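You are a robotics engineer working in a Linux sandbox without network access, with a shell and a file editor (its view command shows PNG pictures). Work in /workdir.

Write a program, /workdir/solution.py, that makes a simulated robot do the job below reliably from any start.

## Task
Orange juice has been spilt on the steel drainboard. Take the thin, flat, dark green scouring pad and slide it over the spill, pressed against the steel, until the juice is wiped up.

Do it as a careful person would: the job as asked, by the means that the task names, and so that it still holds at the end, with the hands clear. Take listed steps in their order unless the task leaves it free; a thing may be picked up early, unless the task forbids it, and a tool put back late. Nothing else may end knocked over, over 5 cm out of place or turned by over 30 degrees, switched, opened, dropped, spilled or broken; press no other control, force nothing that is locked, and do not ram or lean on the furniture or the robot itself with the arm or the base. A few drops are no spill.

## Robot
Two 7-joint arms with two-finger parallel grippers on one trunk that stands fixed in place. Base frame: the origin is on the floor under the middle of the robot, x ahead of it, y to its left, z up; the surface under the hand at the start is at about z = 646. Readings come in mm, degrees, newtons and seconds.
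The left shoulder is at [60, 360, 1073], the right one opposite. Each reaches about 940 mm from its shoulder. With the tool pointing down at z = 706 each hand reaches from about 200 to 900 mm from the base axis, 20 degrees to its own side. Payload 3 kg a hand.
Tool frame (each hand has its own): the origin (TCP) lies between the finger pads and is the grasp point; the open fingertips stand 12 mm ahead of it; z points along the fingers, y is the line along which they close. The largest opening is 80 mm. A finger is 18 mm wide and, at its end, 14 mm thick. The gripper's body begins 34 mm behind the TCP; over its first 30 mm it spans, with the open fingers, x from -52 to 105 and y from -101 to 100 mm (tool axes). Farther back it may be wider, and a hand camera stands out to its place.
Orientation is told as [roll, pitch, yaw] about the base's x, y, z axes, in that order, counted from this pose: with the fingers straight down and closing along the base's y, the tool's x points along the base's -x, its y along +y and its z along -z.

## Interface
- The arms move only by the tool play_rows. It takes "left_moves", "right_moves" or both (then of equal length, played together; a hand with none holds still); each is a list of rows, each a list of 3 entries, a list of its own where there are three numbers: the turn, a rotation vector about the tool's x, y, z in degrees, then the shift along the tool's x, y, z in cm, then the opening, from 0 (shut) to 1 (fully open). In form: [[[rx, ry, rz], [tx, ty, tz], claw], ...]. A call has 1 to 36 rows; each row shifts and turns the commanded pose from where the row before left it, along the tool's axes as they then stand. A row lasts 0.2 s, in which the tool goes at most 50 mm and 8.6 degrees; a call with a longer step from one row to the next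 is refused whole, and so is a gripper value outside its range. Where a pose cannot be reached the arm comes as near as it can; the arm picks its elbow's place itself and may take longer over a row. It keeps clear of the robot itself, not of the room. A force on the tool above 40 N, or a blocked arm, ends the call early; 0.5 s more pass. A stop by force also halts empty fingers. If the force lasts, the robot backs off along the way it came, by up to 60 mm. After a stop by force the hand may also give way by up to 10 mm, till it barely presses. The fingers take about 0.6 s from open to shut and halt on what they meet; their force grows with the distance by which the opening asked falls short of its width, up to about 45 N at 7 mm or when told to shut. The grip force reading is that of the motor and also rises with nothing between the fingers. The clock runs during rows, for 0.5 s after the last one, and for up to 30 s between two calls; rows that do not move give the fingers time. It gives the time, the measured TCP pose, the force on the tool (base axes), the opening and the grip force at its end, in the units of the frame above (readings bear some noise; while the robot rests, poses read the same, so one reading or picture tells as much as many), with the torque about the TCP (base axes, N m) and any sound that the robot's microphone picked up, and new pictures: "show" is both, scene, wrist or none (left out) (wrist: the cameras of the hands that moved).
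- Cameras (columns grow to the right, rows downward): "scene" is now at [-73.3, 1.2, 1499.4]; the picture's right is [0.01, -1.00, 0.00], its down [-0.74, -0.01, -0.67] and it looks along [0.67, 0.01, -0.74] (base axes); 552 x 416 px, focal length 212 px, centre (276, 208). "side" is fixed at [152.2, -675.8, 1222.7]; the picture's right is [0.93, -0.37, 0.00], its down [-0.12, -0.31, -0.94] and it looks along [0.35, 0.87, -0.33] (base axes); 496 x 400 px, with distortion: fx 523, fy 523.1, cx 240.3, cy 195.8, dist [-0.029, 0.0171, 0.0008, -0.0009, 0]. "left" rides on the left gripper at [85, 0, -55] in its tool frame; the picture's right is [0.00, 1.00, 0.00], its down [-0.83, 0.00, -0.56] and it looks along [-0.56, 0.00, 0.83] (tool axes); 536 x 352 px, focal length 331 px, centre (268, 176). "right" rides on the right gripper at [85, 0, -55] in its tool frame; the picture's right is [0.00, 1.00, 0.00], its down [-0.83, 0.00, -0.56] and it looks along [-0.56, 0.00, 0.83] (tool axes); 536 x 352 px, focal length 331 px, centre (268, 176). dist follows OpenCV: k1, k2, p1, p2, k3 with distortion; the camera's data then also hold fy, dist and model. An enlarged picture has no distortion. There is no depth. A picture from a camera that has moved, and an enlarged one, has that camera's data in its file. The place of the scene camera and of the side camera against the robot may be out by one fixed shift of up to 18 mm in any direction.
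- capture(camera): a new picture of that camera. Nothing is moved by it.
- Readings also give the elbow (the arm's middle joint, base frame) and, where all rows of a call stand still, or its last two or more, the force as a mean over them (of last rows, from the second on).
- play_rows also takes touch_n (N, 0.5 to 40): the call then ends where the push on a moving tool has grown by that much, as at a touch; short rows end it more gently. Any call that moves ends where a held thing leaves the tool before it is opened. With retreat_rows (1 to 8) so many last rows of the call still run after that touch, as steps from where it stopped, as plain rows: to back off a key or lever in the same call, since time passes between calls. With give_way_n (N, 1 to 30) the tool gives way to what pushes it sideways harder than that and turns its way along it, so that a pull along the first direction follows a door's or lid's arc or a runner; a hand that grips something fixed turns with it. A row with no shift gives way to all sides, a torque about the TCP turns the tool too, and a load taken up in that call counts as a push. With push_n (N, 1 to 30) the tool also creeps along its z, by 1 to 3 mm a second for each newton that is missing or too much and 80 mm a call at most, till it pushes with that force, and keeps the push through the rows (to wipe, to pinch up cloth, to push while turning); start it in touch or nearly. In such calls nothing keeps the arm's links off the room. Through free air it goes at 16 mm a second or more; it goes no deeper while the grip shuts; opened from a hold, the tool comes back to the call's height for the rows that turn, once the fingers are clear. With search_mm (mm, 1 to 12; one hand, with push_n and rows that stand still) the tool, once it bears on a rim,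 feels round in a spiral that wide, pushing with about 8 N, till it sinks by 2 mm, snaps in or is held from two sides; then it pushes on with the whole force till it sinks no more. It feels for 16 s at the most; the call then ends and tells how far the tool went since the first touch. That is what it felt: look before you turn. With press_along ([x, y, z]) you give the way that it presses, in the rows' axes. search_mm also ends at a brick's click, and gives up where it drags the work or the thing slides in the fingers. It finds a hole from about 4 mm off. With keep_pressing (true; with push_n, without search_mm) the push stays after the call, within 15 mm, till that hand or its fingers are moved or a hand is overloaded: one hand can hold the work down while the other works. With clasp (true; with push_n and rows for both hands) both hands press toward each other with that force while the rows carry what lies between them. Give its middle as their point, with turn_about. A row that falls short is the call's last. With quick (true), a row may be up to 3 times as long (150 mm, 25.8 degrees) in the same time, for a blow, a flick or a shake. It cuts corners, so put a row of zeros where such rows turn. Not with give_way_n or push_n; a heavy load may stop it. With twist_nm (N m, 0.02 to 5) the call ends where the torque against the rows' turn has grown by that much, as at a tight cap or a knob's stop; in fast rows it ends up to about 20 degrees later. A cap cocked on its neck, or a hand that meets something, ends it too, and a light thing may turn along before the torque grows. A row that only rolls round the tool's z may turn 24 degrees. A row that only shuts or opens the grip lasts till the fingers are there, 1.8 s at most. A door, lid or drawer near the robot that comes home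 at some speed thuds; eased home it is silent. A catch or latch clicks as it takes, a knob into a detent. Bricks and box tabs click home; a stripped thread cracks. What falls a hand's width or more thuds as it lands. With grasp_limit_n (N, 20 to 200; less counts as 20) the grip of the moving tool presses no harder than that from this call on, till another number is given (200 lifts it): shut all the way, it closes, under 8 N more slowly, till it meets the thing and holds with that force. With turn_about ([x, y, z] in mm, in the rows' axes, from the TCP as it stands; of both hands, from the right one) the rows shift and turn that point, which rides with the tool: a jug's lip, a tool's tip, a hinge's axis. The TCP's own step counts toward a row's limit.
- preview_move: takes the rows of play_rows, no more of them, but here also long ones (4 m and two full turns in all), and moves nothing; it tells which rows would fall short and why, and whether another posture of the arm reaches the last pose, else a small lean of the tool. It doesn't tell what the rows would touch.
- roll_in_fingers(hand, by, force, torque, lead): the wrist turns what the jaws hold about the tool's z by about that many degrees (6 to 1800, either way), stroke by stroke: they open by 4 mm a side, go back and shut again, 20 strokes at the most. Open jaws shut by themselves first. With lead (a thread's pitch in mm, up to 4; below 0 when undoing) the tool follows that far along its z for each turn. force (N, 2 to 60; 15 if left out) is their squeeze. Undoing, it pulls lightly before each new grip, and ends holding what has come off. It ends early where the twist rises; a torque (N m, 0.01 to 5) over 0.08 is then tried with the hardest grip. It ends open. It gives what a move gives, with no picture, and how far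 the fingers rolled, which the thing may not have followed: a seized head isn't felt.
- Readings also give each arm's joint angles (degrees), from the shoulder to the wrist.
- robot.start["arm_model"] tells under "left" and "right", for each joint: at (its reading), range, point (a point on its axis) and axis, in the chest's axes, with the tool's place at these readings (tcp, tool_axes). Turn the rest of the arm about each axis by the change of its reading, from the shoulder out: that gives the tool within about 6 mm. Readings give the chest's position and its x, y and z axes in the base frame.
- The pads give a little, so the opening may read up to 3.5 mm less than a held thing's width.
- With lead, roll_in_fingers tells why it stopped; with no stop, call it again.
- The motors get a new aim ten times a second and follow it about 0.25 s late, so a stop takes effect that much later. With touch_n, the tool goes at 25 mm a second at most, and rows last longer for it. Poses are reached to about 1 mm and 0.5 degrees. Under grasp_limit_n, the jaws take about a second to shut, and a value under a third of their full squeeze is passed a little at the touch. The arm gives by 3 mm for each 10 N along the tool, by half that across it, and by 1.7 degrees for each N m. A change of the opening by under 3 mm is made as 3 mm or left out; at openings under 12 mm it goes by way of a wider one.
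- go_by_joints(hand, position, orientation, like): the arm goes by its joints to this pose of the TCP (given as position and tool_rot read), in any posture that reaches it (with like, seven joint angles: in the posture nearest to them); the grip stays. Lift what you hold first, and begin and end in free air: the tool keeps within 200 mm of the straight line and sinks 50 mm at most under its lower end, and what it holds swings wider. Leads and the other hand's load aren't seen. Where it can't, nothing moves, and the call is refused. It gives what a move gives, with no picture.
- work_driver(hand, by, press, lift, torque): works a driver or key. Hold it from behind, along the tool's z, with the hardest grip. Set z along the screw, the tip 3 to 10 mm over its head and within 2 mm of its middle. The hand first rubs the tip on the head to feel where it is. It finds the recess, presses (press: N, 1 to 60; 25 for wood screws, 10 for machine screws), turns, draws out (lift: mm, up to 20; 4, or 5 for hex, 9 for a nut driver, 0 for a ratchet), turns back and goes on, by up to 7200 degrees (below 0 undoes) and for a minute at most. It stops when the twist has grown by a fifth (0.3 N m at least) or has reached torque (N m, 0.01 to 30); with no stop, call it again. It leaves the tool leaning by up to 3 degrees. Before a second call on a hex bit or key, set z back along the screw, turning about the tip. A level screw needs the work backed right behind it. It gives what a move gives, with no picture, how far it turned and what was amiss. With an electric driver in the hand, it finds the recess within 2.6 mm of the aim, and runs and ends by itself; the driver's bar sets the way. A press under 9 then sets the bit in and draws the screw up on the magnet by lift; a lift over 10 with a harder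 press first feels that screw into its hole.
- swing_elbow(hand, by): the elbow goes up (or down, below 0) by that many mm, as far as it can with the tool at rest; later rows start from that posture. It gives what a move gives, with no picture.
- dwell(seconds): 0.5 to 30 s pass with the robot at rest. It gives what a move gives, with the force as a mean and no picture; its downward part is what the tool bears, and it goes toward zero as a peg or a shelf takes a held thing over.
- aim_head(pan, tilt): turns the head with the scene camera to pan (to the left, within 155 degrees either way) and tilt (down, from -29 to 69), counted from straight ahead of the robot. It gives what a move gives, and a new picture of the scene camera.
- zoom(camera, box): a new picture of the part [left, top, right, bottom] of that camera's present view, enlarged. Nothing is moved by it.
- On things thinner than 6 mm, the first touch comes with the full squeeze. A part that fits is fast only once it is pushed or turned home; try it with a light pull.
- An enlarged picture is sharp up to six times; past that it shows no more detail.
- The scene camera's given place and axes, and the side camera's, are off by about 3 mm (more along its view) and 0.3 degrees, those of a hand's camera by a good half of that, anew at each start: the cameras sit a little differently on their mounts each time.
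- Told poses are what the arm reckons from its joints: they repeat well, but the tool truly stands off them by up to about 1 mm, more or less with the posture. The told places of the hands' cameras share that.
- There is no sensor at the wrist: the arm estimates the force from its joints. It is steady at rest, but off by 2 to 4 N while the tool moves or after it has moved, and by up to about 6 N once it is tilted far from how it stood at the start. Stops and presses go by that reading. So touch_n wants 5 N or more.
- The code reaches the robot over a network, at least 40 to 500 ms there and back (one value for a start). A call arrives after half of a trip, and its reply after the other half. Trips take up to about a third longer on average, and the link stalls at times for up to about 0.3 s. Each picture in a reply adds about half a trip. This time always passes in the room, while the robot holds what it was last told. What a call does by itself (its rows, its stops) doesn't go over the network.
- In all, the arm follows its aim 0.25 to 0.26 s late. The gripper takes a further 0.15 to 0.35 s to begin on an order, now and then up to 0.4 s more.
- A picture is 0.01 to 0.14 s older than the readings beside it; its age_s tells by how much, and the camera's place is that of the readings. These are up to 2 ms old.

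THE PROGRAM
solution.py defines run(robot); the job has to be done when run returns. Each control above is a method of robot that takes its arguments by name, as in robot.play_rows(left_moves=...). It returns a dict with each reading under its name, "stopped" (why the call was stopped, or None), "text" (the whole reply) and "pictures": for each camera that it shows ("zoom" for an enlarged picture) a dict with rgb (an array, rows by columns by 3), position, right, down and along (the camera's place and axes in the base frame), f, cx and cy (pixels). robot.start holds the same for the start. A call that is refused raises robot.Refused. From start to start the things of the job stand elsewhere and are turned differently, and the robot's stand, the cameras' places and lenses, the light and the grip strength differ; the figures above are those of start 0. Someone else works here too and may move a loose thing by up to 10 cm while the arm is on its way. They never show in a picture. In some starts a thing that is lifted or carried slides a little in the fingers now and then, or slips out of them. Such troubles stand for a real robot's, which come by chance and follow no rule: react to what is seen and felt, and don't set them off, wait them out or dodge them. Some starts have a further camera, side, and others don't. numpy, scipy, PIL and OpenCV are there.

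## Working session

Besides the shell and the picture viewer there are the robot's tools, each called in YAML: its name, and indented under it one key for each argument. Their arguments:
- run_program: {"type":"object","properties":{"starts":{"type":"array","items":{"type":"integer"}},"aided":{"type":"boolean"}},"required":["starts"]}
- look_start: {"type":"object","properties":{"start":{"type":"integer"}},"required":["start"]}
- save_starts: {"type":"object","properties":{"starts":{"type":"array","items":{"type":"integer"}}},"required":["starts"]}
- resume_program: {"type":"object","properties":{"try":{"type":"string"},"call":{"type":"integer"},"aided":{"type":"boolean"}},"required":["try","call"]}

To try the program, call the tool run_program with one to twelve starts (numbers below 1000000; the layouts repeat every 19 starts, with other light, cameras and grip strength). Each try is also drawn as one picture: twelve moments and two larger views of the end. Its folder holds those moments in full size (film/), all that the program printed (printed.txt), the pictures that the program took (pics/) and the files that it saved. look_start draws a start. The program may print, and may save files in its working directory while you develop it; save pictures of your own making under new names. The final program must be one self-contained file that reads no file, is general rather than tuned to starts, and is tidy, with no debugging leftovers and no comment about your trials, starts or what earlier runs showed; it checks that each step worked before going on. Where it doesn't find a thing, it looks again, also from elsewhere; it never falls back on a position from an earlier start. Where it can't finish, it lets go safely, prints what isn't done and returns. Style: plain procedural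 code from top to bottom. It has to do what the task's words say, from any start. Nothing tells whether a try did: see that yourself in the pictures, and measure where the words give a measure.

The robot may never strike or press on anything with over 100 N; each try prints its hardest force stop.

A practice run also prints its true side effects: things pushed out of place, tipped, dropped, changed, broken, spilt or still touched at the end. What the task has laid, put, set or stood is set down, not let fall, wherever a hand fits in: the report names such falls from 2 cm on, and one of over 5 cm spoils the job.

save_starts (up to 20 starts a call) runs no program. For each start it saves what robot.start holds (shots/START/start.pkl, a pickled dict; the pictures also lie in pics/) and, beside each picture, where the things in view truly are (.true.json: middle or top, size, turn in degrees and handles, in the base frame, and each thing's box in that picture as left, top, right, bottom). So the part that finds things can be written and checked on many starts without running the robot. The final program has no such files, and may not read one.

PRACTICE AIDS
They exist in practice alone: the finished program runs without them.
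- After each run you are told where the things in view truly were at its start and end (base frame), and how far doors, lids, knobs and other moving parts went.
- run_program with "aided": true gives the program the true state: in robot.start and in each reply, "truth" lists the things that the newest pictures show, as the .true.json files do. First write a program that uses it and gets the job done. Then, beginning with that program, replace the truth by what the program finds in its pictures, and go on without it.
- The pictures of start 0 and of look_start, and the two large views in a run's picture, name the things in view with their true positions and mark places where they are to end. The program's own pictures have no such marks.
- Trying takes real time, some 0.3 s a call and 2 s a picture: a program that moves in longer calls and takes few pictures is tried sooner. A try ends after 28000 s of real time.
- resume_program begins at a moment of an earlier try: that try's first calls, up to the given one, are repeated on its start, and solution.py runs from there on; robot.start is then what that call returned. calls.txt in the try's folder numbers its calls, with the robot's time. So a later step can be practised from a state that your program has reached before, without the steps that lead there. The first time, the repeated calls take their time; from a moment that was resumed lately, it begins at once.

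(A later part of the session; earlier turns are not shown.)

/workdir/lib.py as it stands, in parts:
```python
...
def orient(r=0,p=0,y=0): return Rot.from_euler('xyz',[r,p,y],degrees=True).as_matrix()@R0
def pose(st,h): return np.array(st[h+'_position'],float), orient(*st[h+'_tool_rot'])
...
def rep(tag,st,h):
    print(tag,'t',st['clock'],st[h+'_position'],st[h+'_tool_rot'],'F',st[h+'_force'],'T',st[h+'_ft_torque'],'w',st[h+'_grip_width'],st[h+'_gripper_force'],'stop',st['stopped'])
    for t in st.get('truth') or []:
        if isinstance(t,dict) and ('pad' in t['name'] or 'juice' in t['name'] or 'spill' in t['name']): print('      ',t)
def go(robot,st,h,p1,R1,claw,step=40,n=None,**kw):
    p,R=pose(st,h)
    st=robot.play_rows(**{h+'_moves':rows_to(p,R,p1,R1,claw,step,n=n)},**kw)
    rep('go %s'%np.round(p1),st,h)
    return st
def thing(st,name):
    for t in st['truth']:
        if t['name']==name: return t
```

run_program:
  starts: [9]
  aided: true

```text
start 9: the program ran to its end; ended at 17 s after 11 calls; force stops 1, the hardest at 40 N; side effects: scouring pad was laid on the spill, not wiped over it; picture: runs/002_start9/film.png
truly, at the start (base frame, mm): scouring pad middle [461.0, 79.0, 805.0], turned 83.0 degrees; cup peg middle [592.0, 148.0, 886.0], turned -90.0 degrees; vacuum flask middle [673.0, 159.0, 967.0], turned 153.0 degrees; small bowl middle [649.0, -72.0, 901.0], turned -91.0 degrees; heater spout middle [770.0, -267.0, 940.0], turned to 0.0 degrees (shut 0.0, open 16.0); flask cap middle [680.0, 103.0, 849.0], turned -90.0 degrees; drip tray spout middle [702.0, -160.0, 805.0], turned to -0.0 degrees (shut -30.0, open 30.0); food tub middle [740.0, 131.0, 898.0], turned -90.0 degrees; deep plate middle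 [711.0, -45.0, 941.0], turned -86.0 degrees; deep plate middle [750.0, -44.0, 943.0], turned -87.0 degrees; lid middle [826.0, -203.0, 928.0], turned -70.0 degrees; bottle brush middle [801.0, 192.0, 914.0], turned -22.0 degrees; dish rack middle [720.0, 32.0, 903.0], turned -90.0 degrees; hot water lever middle [782.0, -202.0, 1171.0], turned to 0.0 degrees (shut 0.0, open 80.0); washing-up liquid bottle middle [826.0, -203.0, 866.0], turned -70.0 degrees; drip tray middle [710.0, 30.0, 817.0], turned -90.0 degrees
truly, at the end (base frame, mm): scouring pad middle [461.0, 79.0, 805.0], turned 83.0 degrees; cup peg middle [592.0, 148.0, 886.0], turned -90.0 degrees; small bowl middle [649.0, -72.0, 901.0], turned -91.0 degrees; vacuum flask middle [673.0, 159.0, 967.0], turned 153.0 degrees; deep plate middle [711.0, -45.0, 941.0], turned -86.0 degrees; flask cap middle [680.0, 103.0, 849.0], turned -90.0 degrees; dish rack middle [720.0, 32.0, 903.0], turned -90.0 degrees; deep plate middle [750.0, -44.0, 943.0], turned -87.0 degrees; food tub middle [740.0, 131.0, 898.0], turned -90.0 degrees; drip tray middle [710.0, 30.0, 817.0], turned -90.0 degrees; top sink drawer middle [564.0, 30.0, 666.0], slid to 0.0 (shut 0.0, open 340.0); water temperature dial middle [787.0, -92.0, 1160.0], turned to -15.0 degrees (shut -55.0, open 55.0); heater spout middle [770.0, -267.0, 940.0], turned to 0.0 degrees (shut 0.0, open 16.0); drip tray spout middle [702.0, -160.0, 805.0], turned to -0.0 degrees (shut -30.0, open 30.0); bottle brush middle [801.0, 192.0, 914.0], turned -22.0 degrees; hot water lever middle [782.0, -202.0, 1171.0], turned to 0.0 degrees (shut 0.0, open 80.0)
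truly, parts that move: heater spout turns from 0 (shut) to 16 (open) degrees: 0 at the start, 0 to 0 on the way, 0 at the end; drip tray spout turns from -30 (shut) to 30 (open) degrees: -0 at the start, -0 to -0 on the way, -0 at the end; hot water lever turns from 0 (shut) to 80 (open) degrees: 0 at the start, 0 to 0 on the way, 0 at the end; spray trigger turns from 0 (shut) to 24 (open) degrees: -0 at the start, -0 to -0 on the way, -0 at the end; top sink drawer slides from 0 (shut) to 340 (open) mm: 0 at the start, 0 to 0 on the way, 0 at the end; right burner knob turns from 0 (shut) to 150 (open) degrees: 0 at the start, 0 to 0 on the way, 0 at the end; water temperature dial turns from -55 (shut) to 55 (open) degrees: -15 at the start, -15 to -15 on the way, -15 at the end; middle sink drawer slides from 0 (shut) to 340 (open) mm: 0 at the start, 0 to 0 on the way, 0 at the end
8.2, -6.7, 152.8, -4.5, 65.3, -2.6]
right_elbow: [-71.1, -371.0, 1372.0]
left joints allow a turn about the tool's z of: [290.0, -130.0]
chest position: [-0.3, 0.0, 1072.8]
chest axes: [[1.0, 0.0, 0.0003], [0.0, 1.0, 0.0], [-0.0003, 0.0, 1.0]]
head pan, tilt: [-1.3, 42.7]
go [477. -78. 818.] t 13.2 [446.3, 77.8, 818.8] [0.0, 0.1, 0.0] F [-0.9, 0.6, 2.6] T [-0.11, -0.01, -0.04] w 56.0 0.1 stop stopped in row 2 (left hand): the force on the tool passed its limit at 40 N (the readings are from after the stop); the commanded pose is now the measured one
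       {'name': 'scouring pad', 'centre': [462.0, 78.0, 803.0], 'size': [150.0, 100.0, 9.0], 'yaw': 83.0, 'tilt': 0, 'foot_top_z': [799.0, 808.0]}
clock: 13.2
left_position: [446.3, 77.8, 818.8]
left_tool_rot: [0.0, 0.1, 0.0]
left_force: [-0.9, 0.6, 2.6]
left_ft_torque: [-0.11, -0.01, -0.04]
left_grip_width: 56.0
left_gripper_force: 0.1
left_joint angles: [17.0, 17.9, 17.2, 140.8, -13.5, 22.6, 45.8]
left_elbow: [217.9, 287.1, 1349.8]
right_position: [399.6, -399.4, 1079.3]
right_tool_rot: [0.0, 0.0, 0.0]
right_force: [-0.5, -1.1, -0.1]
right_ft_torque: [0.06, -0.08, 0.05]
right_grip_width: 80.0
right_gripper_force: 0.1
right_joint angles: [0.7, -38.2, -6.7, 152.8, -4.5, 65.3, -2.6]
right_elbow: [-71.1, -371.0, 1372.0]
left joints allow a turn about the tool's z of: [290.0, -130.0]
chest position: [-0.1, 0.0, 1072.8]
chest axes: [[1.0, 0.0, 0.0], [0.0, 1.0, 0.0], [0.0, 0.0, 1.0]]
head pan, tilt: [-1.3, 42.7]
stops so far: 1, the hardest at 40 N
stopped in row 2 (left hand): the force on the tool passed its limit at 40 N (the readings are from after the stop); the commanded pose is now the measured one
go [446.  79. 819.] t 14.2 [446.2, 78.2, 818.0] [0.0, 0.0, 0.0] F [-1.2, -0.6, 6.1] T [0.11, -0.13, -0.06] w 56.0 0.1 stop None
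       {'name': 'scouring pad', 'centre': [462.0, 78.0, 803.0], 'size': [150.0, 100.0, 9.0], 'yaw': 83.0, 'tilt': 0, 'foot_top_z': [798.0, 807.0]}
go [446.  78. 858.] t 15.1 [446.2, 79.3, 854.5] [0.0, 0.1, 0.0] F [0.2, 1.7, -1.8] T [-0.17, -0.01, 0.02] w 56.0 0.1 stop None
       {'name': 'scouring pad', 'centre': [461.0, 79.0, 804.0], 'size': [150.0, 100.0, 9.0], 'yaw': 83.0, 'tilt': 0, 'foot_top_z': [800.0, 809.0]}
go [ 410.   32. 1035.] t 16.7 [410.6, 32.0, 1035.3] [0.0, 0.0, 0.0] F [0.7, 1.2, -1.3] T [0.03, -0.09, 0.05] w 80.0 0.1 stop None
       {'name': 'scouring pad', 'centre': [461.0, 79.0, 805.0], 'size': [150.0, 100.0, 9.0], 'yaw': 83.0, 'tilt': 0, 'foot_top_z': [800.0, 809.0]}
```

```bash
cd /workdir; R=runs/002_start9; ls $R $R/pics; cat $R/calls.txt | cut -c1-200; grep -E "^go|name" $R/printed.txt | cut -c1-330
```

```text
runs/002_start9:
calls.txt
film
film.png
pics
printed.txt
solution.py

runs/002_start9/pics:
000_left.json
000_left.png
000_right.json
000_right.png
000_scene.json
000_scene.png
000_side.json
000_side.png
003_left.json
003_left.png
003_scene.json
003_scene.png
004_left.json
004_left.png
004_scene.json
004_scene.png
005_left.json
005_left.png
005_scene.json
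005_scene.png
007_left.json
007_left.png
007_scene.json
007_scene.png
008_side.json
008_side.png
009_left.json
009_left.png
009_scene.json
009_scene.png
011_left.json
011_left.png
011_scene.json
011_scene.png
1 1.8 s play_rows
2 3.2 s play_rows
3 5.0 s play_rows
4 6.6 s play_rows
5 10.1 s play_rows
6 12.3 s play_rows
7 13.2 s play_rows
8 13.3 s capture
9 14.2 s play_rows
10 15.1 s play_rows
11 16.7 s play_rows
go [ 400 -400 1080] t 1.8 [400.2, -399.3, 1078.9] [0.2, -0.2, 0.0] F [0.5, 0.9, -1.1] T [-0.13, -0.02, 0.04] w 80.0 0.1 stop None
       {'name': 'scouring pad', 'centre': [461.0, 79.0, 805.0], 'size': [150.0, 100.0, 9.0], 'yaw': 83.0, 'tilt': 0, 'foot_top_z': [800.0, 809.0]}
go [ 410.  243. 1050.] t 3.2 [409.4, 242.9, 1049.5] [0.0, -0.2, 0.0] F [-0.3, 0.8, -0.9] T [-0.13, -0.02, 0.05] w 80.0 0.0 stop None
       {'name': 'scouring pad', 'centre': [461.0, 79.0, 805.0], 'size': [150.0, 100.0, 9.0], 'yaw': 83.0, 'tilt': 0, 'foot_top_z': [800.0, 809.0]}
go [ 410.   32. 1035.] t 5.0 [410.0, 32.5, 1035.4] [0.2, 0.0, 0.0] F [0.2, 1.8, -1.6] T [-0.21, -0.13, 0.03] w 80.0 0.0 stop None
       {'name': 'scouring pad', 'centre': [461.0, 79.0, 805.0], 'size': [150.0, 100.0, 9.0], 'yaw': 83.0, 'tilt': 0, 'foot_top_z': [800.0, 809.0]}
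go [446.  79. 860.] t 6.6 [445.4, 79.3, 859.7] [0.0, 0.2, 0.0] F [-1.3, 0.8, -0.1] T [-0.13, -0.25, 0.08] w 56.0 0.0 stop None
       {'name': 'scouring pad', 'centre': [461.0, 79.0, 805.0], 'size': [150.0, 100.0, 9.0], 'yaw': 83.0, 'tilt': 0, 'foot_top_z': [800.0, 809.0]}
go [446.  79. 805.] t 10.1 [446.4, 78.5, 818.7] [0.0, 0.1, 0.0] F [0.1, 1.6, 3.4] T [-0.13, 0.03, 0.04] w 56.0 0.0 stop stopped in row 14 (left hand): the force on the tool changed by as much as was asked; the commanded pose now lies on the row's line, as far along as the tool got
       {'name': 'scouring pad', 'centre': [461.0, 79.0, 803.0], 'size': [150.0, 100.0, 9.0], 'yaw': 83.0, 'tilt': 0, 'foot_top_z': [799.0, 808.0]}
go [446.  78. 819.] t 12.3 [446.3, 78.6, 817.8] [0.0, 0.0, 0.0] F [-2.2, 2.6, 10.7] T [-0.03, 0.06, 0.06] w 56.0 0.1 stop None
       {'name': 'scouring pad', 'centre': [461.0, 79.0, 802.0], 'size': [150.0, 100.0, 9.0], 'yaw': 83.0, 'tilt': 0, 'foot_top_z': [798.0, 807.0]}
go [477. -78. 818.] t 13.2 [446.3, 77.8, 818.8] [0.0, 0.1, 0.0] F [-0.9, 0.6, 2.6] T [-0.11, -0.01, -0.04] w 56.0 0.1 stop stopped in row 2 (left hand): the force on the tool passed its limit at 40 N (the readings are from after the stop); the commanded pose is now the measured one
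       {'name': 'scouring pad', 'centre': [462.0, 78.0, 803.0], 'size': [150.0, 100.0, 9.0], 'yaw': 83.0, 'tilt': 0, 'foot_top_z': [799.0, 808.0]}
go [446.  79. 819.] t 14.2 [446.2, 78.2, 818.0] [0.0, 0.0, 0.0] F [-1.2, -0.6, 6.1] T [0.11, -0.13, -0.06] w 56.0 0.1 stop None
       {'name': 'scouring pad', 'centre': [462.0, 78.0, 803.0], 'size': [150.0, 100.0, 9.0], 'yaw': 83.0, 'tilt': 0, 'foot_top_z': [798.0, 807.0]}
go [446.  78. 858.] t 15.1 [446.2, 79.3, 854.5] [0.0, 0.1, 0.0] F [0.2, 1.7, -1.8] T [-0.17, -0.01, 0.02] w 56.0 0.1 stop None
       {'name': 'scouring pad', 'centre': [461.0, 79.0, 804.0], 'size': [150.0, 100.0, 9.0], 'yaw': 83.0, 'tilt': 0, 'foot_top_z': [800.0, 809.0]}
go [ 410.   32. 1035.] t 16.7 [410.6, 32.0, 1035.3] [0.0, 0.0, 0.0] F [0.7, 1.2, -1.3] T [0.03, -0.09, 0.05] w 80.0 0.1 stop None
       {'name': 'scouring pad', 'centre': [461.0, 79.0, 805.0], 'size': [150.0, 100.0, 9.0], 'yaw': 83.0, 'tilt': 0, 'foot_top_z': [800.0, 809.0]}
```

View /workdir/runs/002_start9/film.png

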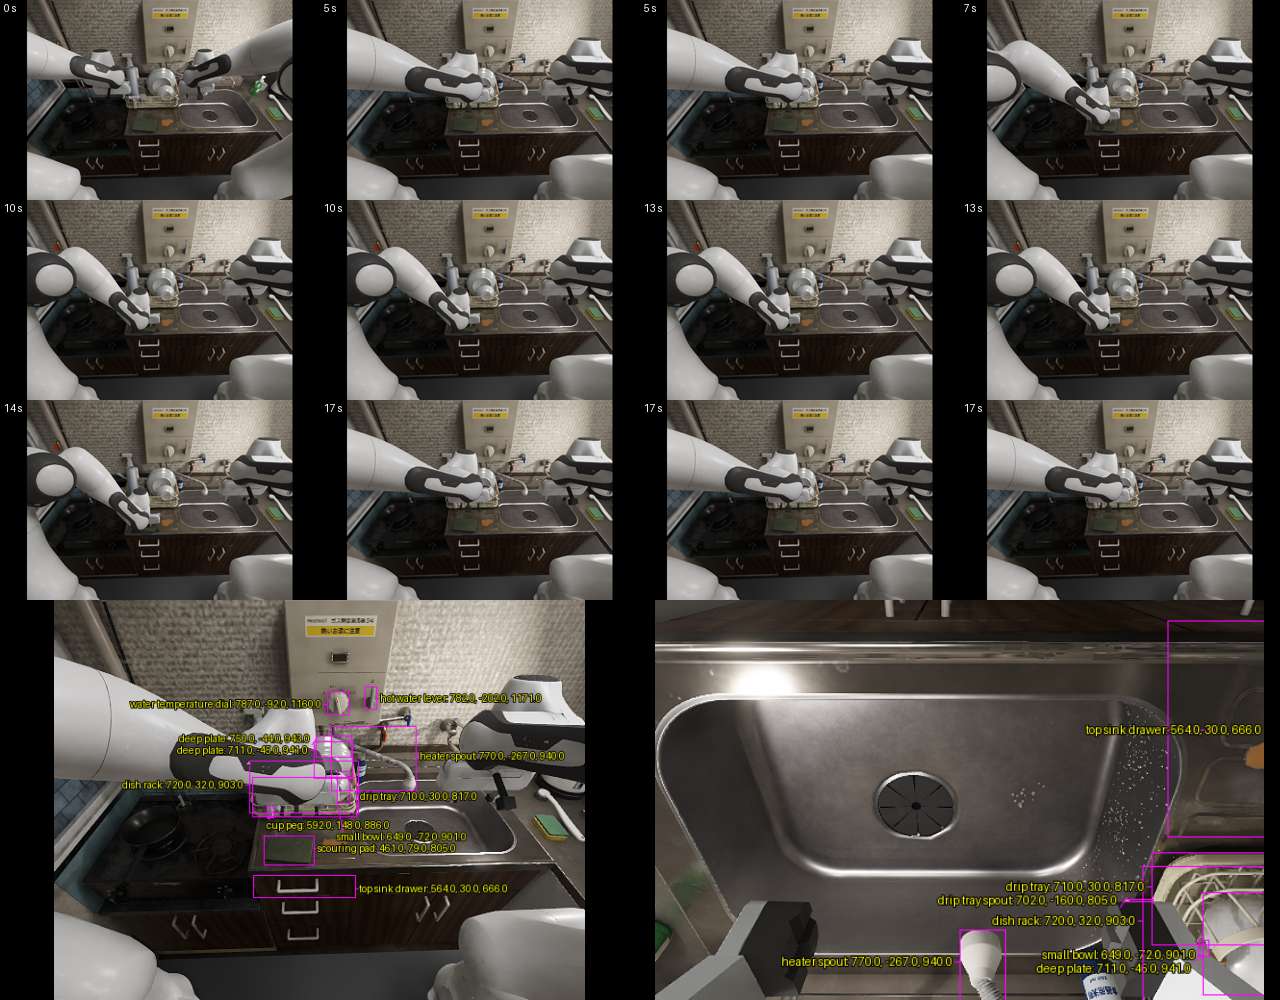

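```bash
cd /workdir; cat > mont.py <<'E'
import sys,cv2,numpy as np
def mont(files,out,cols=3,w=536,h=400):
    ims=[]
    for f in files:
        im=cv2.imread(f); s=min(w/im.shape[1],h/im.shape[0]); im=cv2.resize(im,None,fx=s,fy=s,interpolation=cv2.INTER_CUBIC)
        c=np.zeros((h,w,3),'u1'); c[:im.shape[0],:im.shape[1]]=im[:h,:w]
        cv2.putText(c,'/'.join(f.split('/')[-3::2]),(4,14),0,.45,(0,255,255),1); ims.append(c)
    while len(ims)%cols: ims.append(ims[0]*0)
    cv2.imwrite(out,np.vstack([np.hstack(ims[i:i+cols]) for i in range(0,len(ims),cols)]))
if __name__=='__main__':
    mont(sys.argv[4:],'/tmp/m.png',int(sys.argv[1]),int(sys.argv[2]),int(sys.argv[3]))
E
R=runs/002_start9/pics; python3 mont.py 2 804 528 $R/003_left.png $R/005_left.png $R/007_left.png $R/008_side.png; grep -v "^ \|^go" runs/002_start9/printed.txt | sed -n '20,75p' | cut -c1-300
```

```text
chest position: [-0.2, 0.2, 1072.8]
chest axes: [[1.0, 0.0, 0.0001], [0.0, 1.0, -0.0002], [-0.0001, 0.0002, 1.0]]
head pan, tilt: [-1.3, 42.7]
clock: 10.1
left_position: [446.4, 78.5, 818.7]
left_tool_rot: [0.0, 0.1, 0.0]
left_force: [0.1, 1.6, 3.4]
left_ft_torque: [-0.13, 0.03, 0.04]
left_grip_width: 56.0
left_gripper_force: 0.0
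left_joint angles: [16.8, 17.9, 17.2, 140.9, -13.5, 22.6, 45.7]
left_elbow: [218.0, 286.9, 1350.0]
right_position: [399.4, -399.4, 1079.4]
right_tool_rot: [0.0, 0.0, 0.0]
right_force: [0.5, -1.3, -0.1]
right_ft_torque: [0.05, 0.02, 0.02]
right_grip_width: 80.0
right_gripper_force: 0.0
right_joint angles: [0.7, -38.2, -6.7, 152.8, -4.5, 65.3, -2.7]
right_elbow: [-71.1, -371.0, 1372.0]
left joints allow a turn about the tool's z of: [290.0, -130.0]
chest position: [-0.2, 0.0, 1072.8]
chest axes: [[1.0, 0.0, 0.0001], [0.0, 1.0, 0.0], [-0.0001, 0.0, 1.0]]
head pan, tilt: [-1.3, 42.7]
stopped in row 14 (left hand): the force on the tool changed by as much as was asked; the commanded pose now lies on the row's line, as far along as the tool got
clock: 12.3
left_position: [446.3, 78.6, 817.8]
left_tool_rot: [0.0, 0.0, 0.0]
left_force: [-2.2, 2.6, 10.7]
left_mean force: [-1.75, 2.42, 8.99]
left_ft_torque: [-0.03, 0.06, 0.06]
left_grip_width: 56.0
left_gripper_force: 0.1
left_joint angles: [17.0, 18.0, 17.0, 140.9, -13.7, 22.4, 45.9]
left_elbow: [218.0, 286.1, 1348.9]
right_position: [399.3, -399.4, 1079.4]
right_tool_rot: [0.0, -0.1, 0.0]
right_force: [0.5, -1.3, -0.1]
right_mean force: [0.55, -1.3, -0.09]
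right_ft_torque: [0.06, 0.02, 0.04]
right_grip_width: 80.0
right_gripper_force: 0.1
right_joint angles: [0.7, -38.2, -6.7, 152.8, -4.5, 65.3, -2.6]
right_elbow: [-71.1, -371.0, 1372.0]
left joints allow a turn about the tool's z of: [290.0, -130.0]
chest position: [-0.3, 0.0, 1072.8]
chest axes: [[1.0, 0.0, 0.0003], [0.0, 1.0, 0.0], [-0.0003, 0.0, 1.0]]
head pan, tilt: [-1.3, 42.7]
clock: 13.2
left_position: [446.3, 77.8, 818.8]
left_tool_rot: [0.0, 0.1, 0.0]
left_force: [-0.9, 0.6, 2.6]
left_ft_torque: [-0.11, -0.01, -0.04]
left_grip_width: 56.0
left_gripper_force: 0.1
left_joint angles: [17.0, 17.9, 17.2, 140.8, -13.5, 22.6, 45.8]
```

View /tmp/m.png

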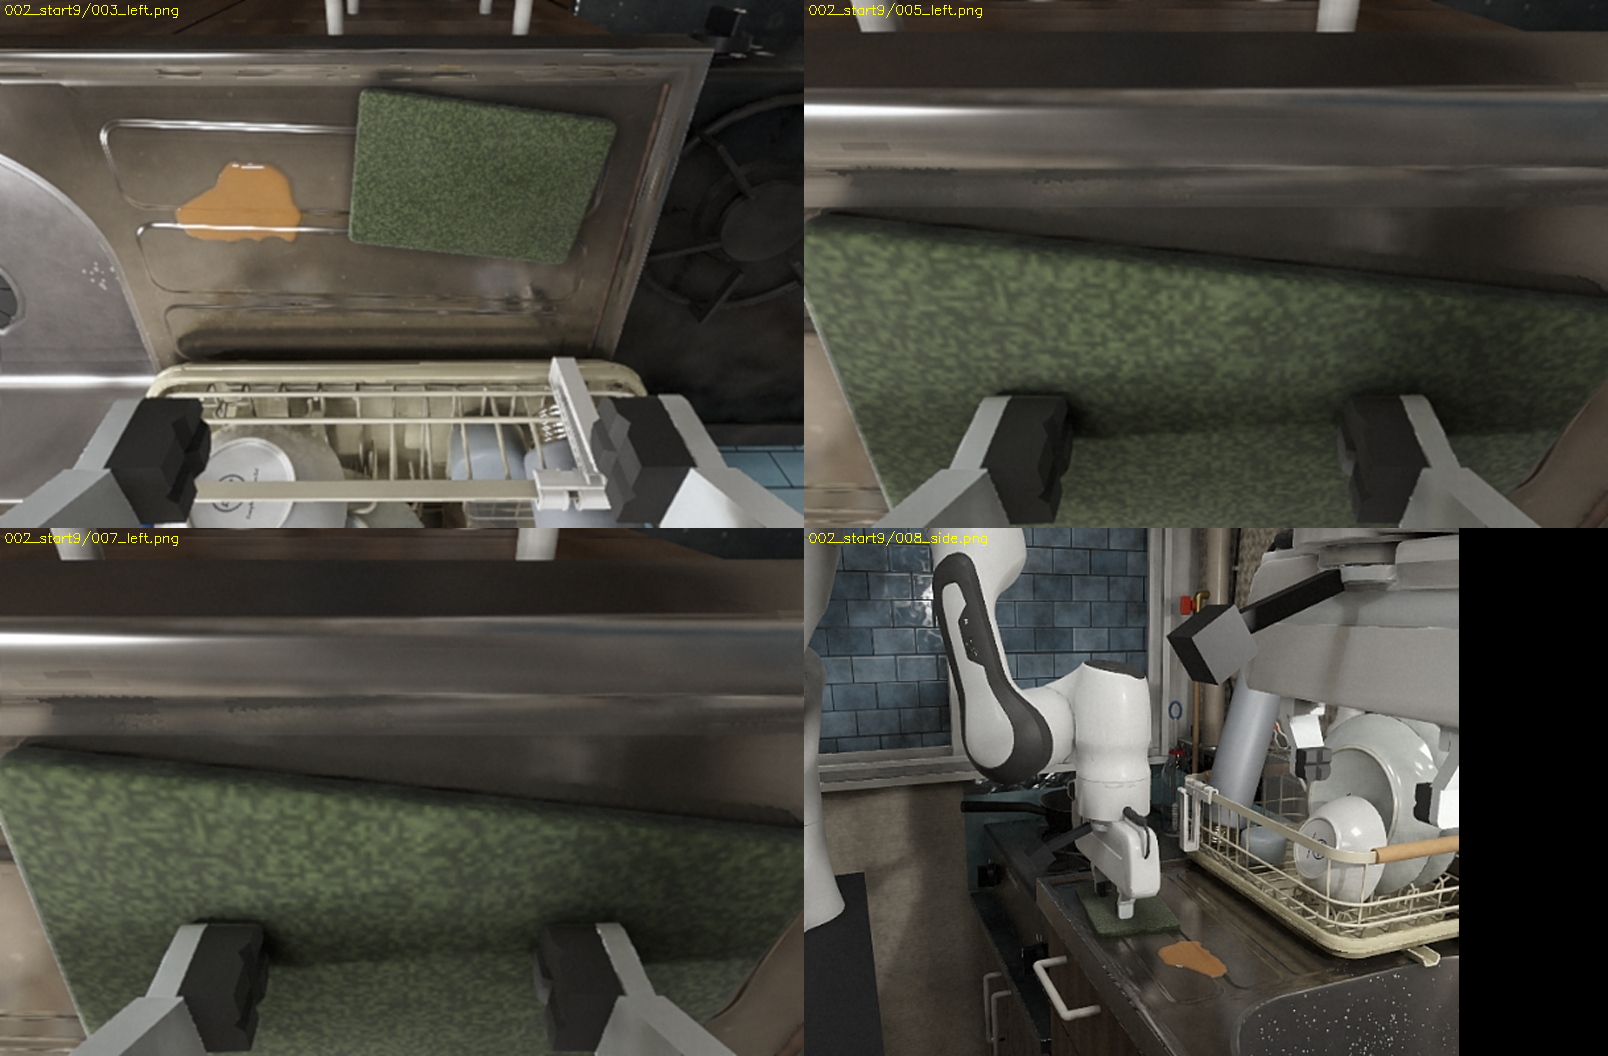

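```bash
cd /workdir; cat > exp2.py <<'E'
def run(robot):
    st=robot.start
    rep('s',st,'left')
    def mv(d,n=1,**kw):
        st=robot.play_rows(left_moves=[[[0,0,0],[-d[0]/10,d[1]/10,-d[2]/10],.7]]*n,**kw)
        rep('mv %s x%d %s'%(d,n,kw),st,'left'); return st
    for i in range(10): mv([0,-1,0])
    for i in range(4): mv([0,-1,0],5)
    mv([0,-1,0],20,push_n=5)
    mv([0,-2,0],20,push_n=5)
    mv([0,-4,0],10,push_n=5,show='both')
E
cat lib.py exp2.py > solution.py
```

```text
(no output)
```

resume_program:
  try: "002_start9"
  call: 5
  aided: true

```text
start 9: the program ran to its end; ended at 36 s after 17 calls; force stops 0; side effects: scouring pad is still touched; scouring pad was laid on the spill, not wiped over it; picture: runs/003_start9/film.png
truly, at the start (base frame, mm): scouring pad middle [461.0, 79.0, 805.0], turned 83.0 degrees; cup peg middle [592.0, 148.0, 886.0], turned -90.0 degrees; vacuum flask middle [673.0, 159.0, 967.0], turned 153.0 degrees; small bowl middle [649.0, -72.0, 901.0], turned -91.0 degrees; heater spout middle [770.0, -267.0, 940.0], turned to 0.0 degrees (shut 0.0, open 16.0); flask cap middle [680.0, 103.0, 849.0], turned -90.0 degrees; drip tray spout middle [702.0, -160.0, 805.0], turned to -0.0 degrees (shut -30.0, open 30.0); food tub middle [740.0, 131.0, 898.0], turned -90.0 degrees; deep plate middle [711.0, -45.0, 941.0], turned -86.0 degrees; deep plate middle [750.0, -44.0, 943.0], turned -87.0 degrees; lid middle [826.0, -203.0, 928.0], turned -70.0 degrees; bottle brush middle [801.0, 192.0, 914.0], turned -22.0 degrees; dish rack middle [720.0, 32.0, 903.0], turned -90.0 degrees; hot water lever middle [782.0, -202.0, 1171.0], turned to 0.0 degrees (shut 0.0, open 80.0); washing-up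 liquid bottle middle [826.0, -203.0, 866.0], turned -70.0 degrees; drip tray middle [710.0, 30.0, 817.0], turned -90.0 degrees
truly, at the end (base frame, mm): scouring pad middle [465.0, -26.0, 803.0], turned 83.0 degrees; top sink drawer middle [564.0, 30.0, 666.0], slid to 0.0 (shut 0.0, open 340.0); small bowl middle [649.0, -72.0, 901.0], turned -91.0 degrees; cup peg middle [592.0, 148.0, 886.0], turned -90.0 degrees; drip tray middle [710.0, 30.0, 817.0], turned -90.0 degrees; drip tray spout middle [702.0, -160.0, 805.0], turned to -0.0 degrees (shut -30.0, open 30.0); flask cap middle [680.0, 103.0, 849.0], turned -90.0 degrees; deep plate middle [711.0, -45.0, 941.0], turned -86.0 degrees; dish rack middle [720.0, 32.0, 903.0], turned -90.0 degrees; deep plate middle [750.0, -44.0, 943.0], turned -87.0 degrees; vacuum flask middle [673.0, 159.0, 967.0], turned 153.0 degrees; food tub middle [740.0, 131.0, 898.0], turned -90.0 degrees; middle sink drawer middle [555.0, 30.0, 448.0], slid to 0.0 (shut 0.0, open 340.0); heater spout middle [770.0, -267.0, 940.0], turned to 0.0 degrees (shut 0.0, open 16.0); washing-up liquid bottle middle [826.0, -203.0, 866.0], turned -70.0 degrees; right burner knob middle [404.0, 311.0, 625.0], turned to 0.0 degrees (shut 0.0, open 150.0)
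truly, parts that move: heater spout turns from 0 (shut) to 16 (open) degrees: 0 at the start, 0 to 0 on the way, 0 at the end; drip tray spout turns from -30 (shut) to 30 (open) degrees: -0 at the start, -0 to -0 on the way, -0 at the end; hot water lever turns from 0 (shut) to 80 (open) degrees: 0 at the start, 0 to 0 on the way, 0 at the end; spray trigger turns from 0 (shut) to 24 (open) degrees: -0 at the start, -0 to -0 on the way, -0 at the end; top sink drawer slides from 0 (shut) to 340 (open) mm: 0 at the start, 0 to 0 on the way, 0 at the end; right burner knob turns from 0 (shut) to 150 (open) degrees: 0 at the start, 0 to 0 on the way, 0 at the end; water temperature dial turns from -55 (shut) to 55 (open) degrees: -15 at the start, -15 to -15 on the way, -15 at the end; middle sink drawer slides from 0 (shut) to 340 (open) mm: 0 at the start, 0 to 0 on the way, 0 at the end
1, 0] x1 {} t 17.4 [446.9, 70.7, 818.6] [0.0, 0.1, 0.0] F [0.0, 3.8, 4.1] T [-0.1, -0.08, 0.05] w 56.0 0.1 stop None
       {'name': 'scouring pad', 'centre': [462.0, 71.0, 803.0], 'size': [150.0, 100.0, 9.0], 'yaw': 83.0, 'tilt': 0, 'foot_top_z': [799.0, 808.0]}
mv [0, -1, 0] x1 {} t 18.2 [447.2, 69.1, 818.8] [0.0, 0.1, 0.0] F [-0.1, 4.4, 3.9] T [-0.27, -0.06, 0.06] w 56.0 0.1 stop None
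       {'name': 'scouring pad', 'centre': [462.0, 70.0, 803.0], 'size': [150.0, 100.0, 9.0], 'yaw': 83.0, 'tilt': 0, 'foot_top_z': [799.0, 808.0]}
mv [0, -1, 0] x5 {} t 19.8 [447.1, 63.9, 818.8] [0.0, 0.0, 0.0] F [0.6, 2.6, 4.1] T [-0.1, 0.02, 0.03] w 56.0 0.1 stop None
       {'name': 'scouring pad', 'centre': [462.0, 64.0, 803.0], 'size': [150.0, 100.0, 9.0], 'yaw': 83.0, 'tilt': 0, 'foot_top_z': [799.0, 808.0]}
mv [0, -1, 0] x5 {} t 21.4 [447.1, 58.8, 818.9] [0.0, 0.1, 0.0] F [-0.3, 2.5, 2.5] T [0.0, -0.09, -0.06] w 56.0 0.1 stop None
       {'name': 'scouring pad', 'centre': [462.0, 60.0, 803.0], 'size': [150.0, 100.0, 9.0], 'yaw': 83.0, 'tilt': 0, 'foot_top_z': [799.0, 808.0]}
mv [0, -1, 0] x5 {} t 22.9 [447.2, 54.1, 818.8] [0.0, 0.1, 0.0] F [-1.1, 2.3, 4.4] T [-0.09, -0.1, 0.02] w 56.0 0.1 stop None
       {'name': 'scouring pad', 'centre': [462.0, 55.0, 803.0], 'size': [150.0, 100.0, 9.0], 'yaw': 83.0, 'tilt': 0, 'foot_top_z': [799.0, 808.0]}
mv [0, -1, 0] x5 {} t 24.5 [447.1, 49.3, 818.8] [0.0, 0.1, 0.0] F [-2.1, 2.9, 3.5] T [0.0, -0.19, 0.16] w 56.0 0.0 stop None
       {'name': 'scouring pad', 'centre': [462.0, 51.0, 803.0], 'size': [150.0, 100.0, 9.0], 'yaw': 83.0, 'tilt': 0, 'foot_top_z': [799.0, 808.0]}
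mv [0, -1, 0] x20 {'push_n': 5} t 29.1 [446.8, 29.0, 818.2] [0.0, 0.0, 0.0] F [-0.9, 2.7, 5.3] T [-0.04, 0.05, 0.06] w 56.0 0.0 stop None
       {'name': 'scouring pad', 'centre': [463.0, 33.0, 803.0], 'size': [150.0, 100.0, 9.0], 'yaw': 83.0, 'tilt': 0, 'foot_top_z': [798.0, 807.0]}
mv [0, -2, 0] x20 {'push_n': 5} t 33.7 [447.3, -11.2, 818.2] [0.0, 0.1, 0.0] F [0.3, 2.1, 6.5] T [0.0, -0.06, 0.07] w 55.6 0.0 stop None
       {'name': 'scouring pad', 'centre': [464.0, -3.0, 803.0], 'size': [150.0, 100.0, 9.0], 'yaw': 83.0, 'tilt': 0, 'foot_top_z': [798.0, 807.0]}
mv [0, -4, 0] x10 {'push_n': 5, 'show': 'both'} t 36.3 [447.1, -51.3, 818.5] [0.0, 0.1, 0.0] F [-1.0, 3.8, 4.6] T [-0.09, -0.03, 0.13] w 56.0 0.2 stop None
       {'name': 'scouring pad', 'centre': [465.0, -26.0, 803.0], 'size': [150.0, 100.0, 9.0], 'yaw': 83.0, 'tilt': 0, 'foot_top_z': [798.0, 807.0]}
```

```bash
cd /workdir; R=runs/003_start9; ls $R/pics; head -20 $R/printed.txt | cut -c1-200;  python3 mont.py 2 804 600 $R/pics/*_left.png $R/pics/*_scene.png
```

```text
006_left.json
006_left.png
006_scene.json
006_scene.png
026_left.json
026_left.png
026_scene.json
026_scene.png
s t 10.1 [446.5, 78.6, 818.5] [0.0, 0.1, 0.0] F [0.1, 1.6, 3.4] T [-0.13, 0.03, 0.04] w 56.0 0.1 stop stopped in row 14 (left hand): the force on the tool changed by as much as was asked; the commande
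       {'name': 'scouring pad', 'centre': [461.0, 79.0, 803.0], 'size': [150.0, 100.0, 9.0], 'yaw': 83.0, 'tilt': 0, 'foot_top_z': [799.0, 808.0]}
mv [0, -1, 0] x1 {} t 10.9 [446.6, 78.3, 818.4] [0.0, 0.1, 0.0] F [-0.1, 3.5, 3.7] T [-0.14, 0.01, 0.04] w 56.0 0.0 stop None
       {'name': 'scouring pad', 'centre': [461.0, 79.0, 803.0], 'size': [150.0, 100.0, 9.0], 'yaw': 83.0, 'tilt': 0, 'foot_top_z': [798.0, 807.0]}
mv [0, -1, 0] x1 {} t 11.9 [446.5, 76.8, 818.4] [0.0, 0.1, 0.0] F [0.2, 2.6, 2.7] T [-0.24, -0.02, 0.21] w 56.0 0.1 stop None
       {'name': 'scouring pad', 'centre': [461.0, 77.0, 803.0], 'size': [150.0, 100.0, 9.0], 'yaw': 83.0, 'tilt': 0, 'foot_top_z': [798.0, 807.0]}
mv [0, -1, 0] x1 {} t 12.7 [446.6, 76.4, 818.7] [0.0, 0.1, 0.0] F [0.0, 4.0, 3.5] T [-0.24, 0.0, 0.17] w 56.0 0.0 stop None
       {'name': 'scouring pad', 'centre': [461.0, 77.0, 803.0], 'size': [150.0, 100.0, 9.0], 'yaw': 83.0, 'tilt': 0, 'foot_top_z': [799.0, 808.0]}
mv [0, -1, 0] x1 {} t 13.4 [446.7, 75.2, 818.6] [0.0, 0.1, 0.0] F [0.0, 3.9, 4.5] T [-0.26, 0.04, 0.23] w 56.0 0.1 stop None
       {'name': 'scouring pad', 'centre': [461.0, 76.0, 803.0], 'size': [150.0, 100.0, 9.0], 'yaw': 83.0, 'tilt': 0, 'foot_top_z': [799.0, 808.0]}
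mv [0, -1, 0] x1 {} t 14.2 [446.7, 75.0, 818.6] [0.0, 0.1, 0.0] F [-0.1, 4.0, 4.4] T [-0.24, 0.02, 0.22] w 56.0 0.0 stop None
       {'name': 'scouring pad', 'centre': [461.0, 75.0, 803.0], 'size': [150.0, 100.0, 9.0], 'yaw': 83.0, 'tilt': 0, 'foot_top_z': [799.0, 808.0]}
mv [0, -1, 0] x1 {} t 15.0 [446.7, 73.1, 818.9] [0.0, 0.1, 0.0] F [-0.2, 3.7, 3.0] T [-0.17, -0.01, 0.24] w 56.0 0.0 stop None
       {'name': 'scouring pad', 'centre': [462.0, 73.0, 803.0], 'size': [150.0, 100.0, 9.0], 'yaw': 83.0, 'tilt': 0, 'foot_top_z': [799.0, 808.0]}
mv [0, -1, 0] x1 {} t 15.8 [446.7, 72.7, 818.8] [0.0, 0.1, 0.0] F [0.2, 3.5, 3.1] T [-0.19, 0.0, 0.19] w 56.0 0.1 stop None
       {'name': 'scouring pad', 'centre': [462.0, 73.0, 803.0], 'size': [150.0, 100.0, 9.0], 'yaw': 83.0, 'tilt': 0, 'foot_top_z': [799.0, 808.0]}
mv [0, -1, 0] x1 {} t 16.6 [446.9, 71.1, 818.6] [0.0, 0.1, 0.0] F [0.1, 3.7, 4.0] T [-0.12, -0.07, 0.08] w 56.0 0.0 stop None
       {'name': 'scouring pad', 'centre': [462.0, 72.0, 803.0], 'size': [150.0, 100.0, 9.0], 'yaw': 83.0, 'tilt': 0, 'foot_top_z': [799.0, 808.0]}
mv [0, -1, 0] x1 {} t 17.4 [446.9, 70.7, 818.6] [0.0, 0.1, 0.0] F [0.0, 3.8, 4.1] T [-0.1, -0.08, 0.05] w 56.0 0.1 stop None
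       {'name': 'scouring pad', 'centre': [462.0, 71.0, 803.0], 'size': [150.0, 100.0, 9.0], 'yaw': 83.0, 'tilt': 0, 'foot_top_z': [799.0, 808.0]}
```

View /tmp/m.png

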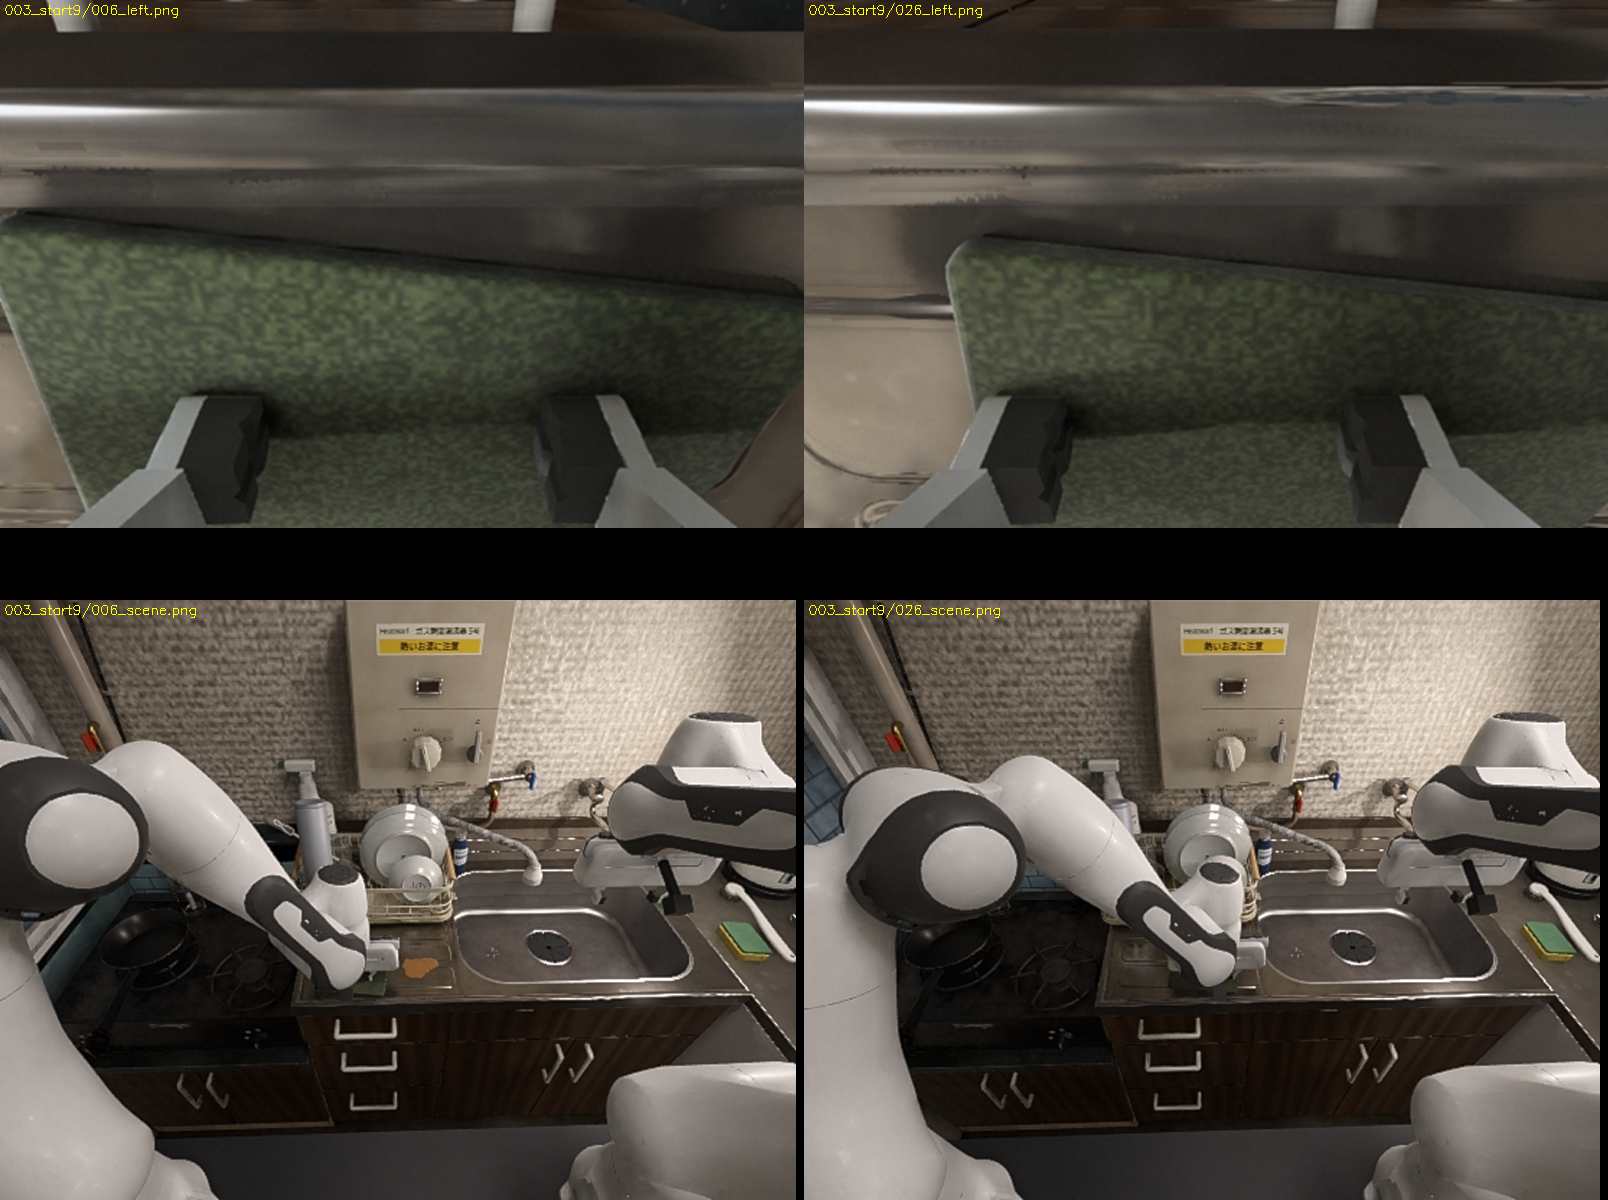

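```bash
cd /workdir; cat > exp3.py <<'E'
def run(robot):
    global rep
    st=robot.start
    pad=thing(st,'scouring pad'); rack=np.array(thing(st,'dish rack')['centre'])
    rep=lambda *a:None
    st=go(robot,st,'right',[400,-400,1080],orient(),1)
    p,R=pose(st,'left')
    st=go(robot,st,'left',[rack[0]-310,p[1],1050],orient(),1)
    st=go(robot,st,'left',[rack[0]-310,rack[1],1035],orient(),1,show='wrist')
    for claw,F,v in [(.7,5,1),(.7,5,2),(.7,5,4),(.7,8,1),(.7,8,2),(.7,8,4),(.7,12,1),(.7,12,2),(.7,12,4),(.7,18,2),(0,5,2),(0,8,2),(0,8,4),(.35,8,2),(1,8,2)]:
        c=np.array(thing(st,'scouring pad')['centre'])
        st=go(robot,st,'left',[c[0],c[1],835],orient(),claw)
        st=go(robot,st,'left',[c[0],c[1],826],orient(),claw,n=4)
        st=go(robot,st,'left',[c[0],c[1],810],orient(),claw,step=2,touch_n=5)
        st=robot.play_rows(left_moves=[[[0,0,0],[0,0,0],claw]]*6,push_n=F)
        print('claw',claw,'F',F,'v',v*5,'z',st['left_position'][2],st['left_mean force'])
        for d in ([0,-1],[0,1],[-1,0],[1,0]):
            L=36 if d[1] else 20
            a=thing(st,'scouring pad'); p0=np.array(st['left_position'])
            st=robot.play_rows(left_moves=[[[0,0,0],[-d[0]*v/10,d[1]*v/10,0],claw]]*(L//v),push_n=F)
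            b=thing(st,'scouring pad'); p1=np.array(st['left_position'])
            print('   d',d,'hand',np.round(p1-p0,1),'pad',np.array(b['centre'])-a['centre'],b['yaw']-a['yaw'],b['tilt'],'F',st['left_force'],(st['stopped'] or '')[:80])
        p,R=pose(st,'left')
        st=go(robot,st,'left',p+[0,0,20],orient(),claw,step=10)
    st=go(robot,st,'left',[rack[0]-310,rack[1],1035],orient(),1,show='both')
E
cat lib.py exp3.py > solution.py
```

```text
(no output)
```

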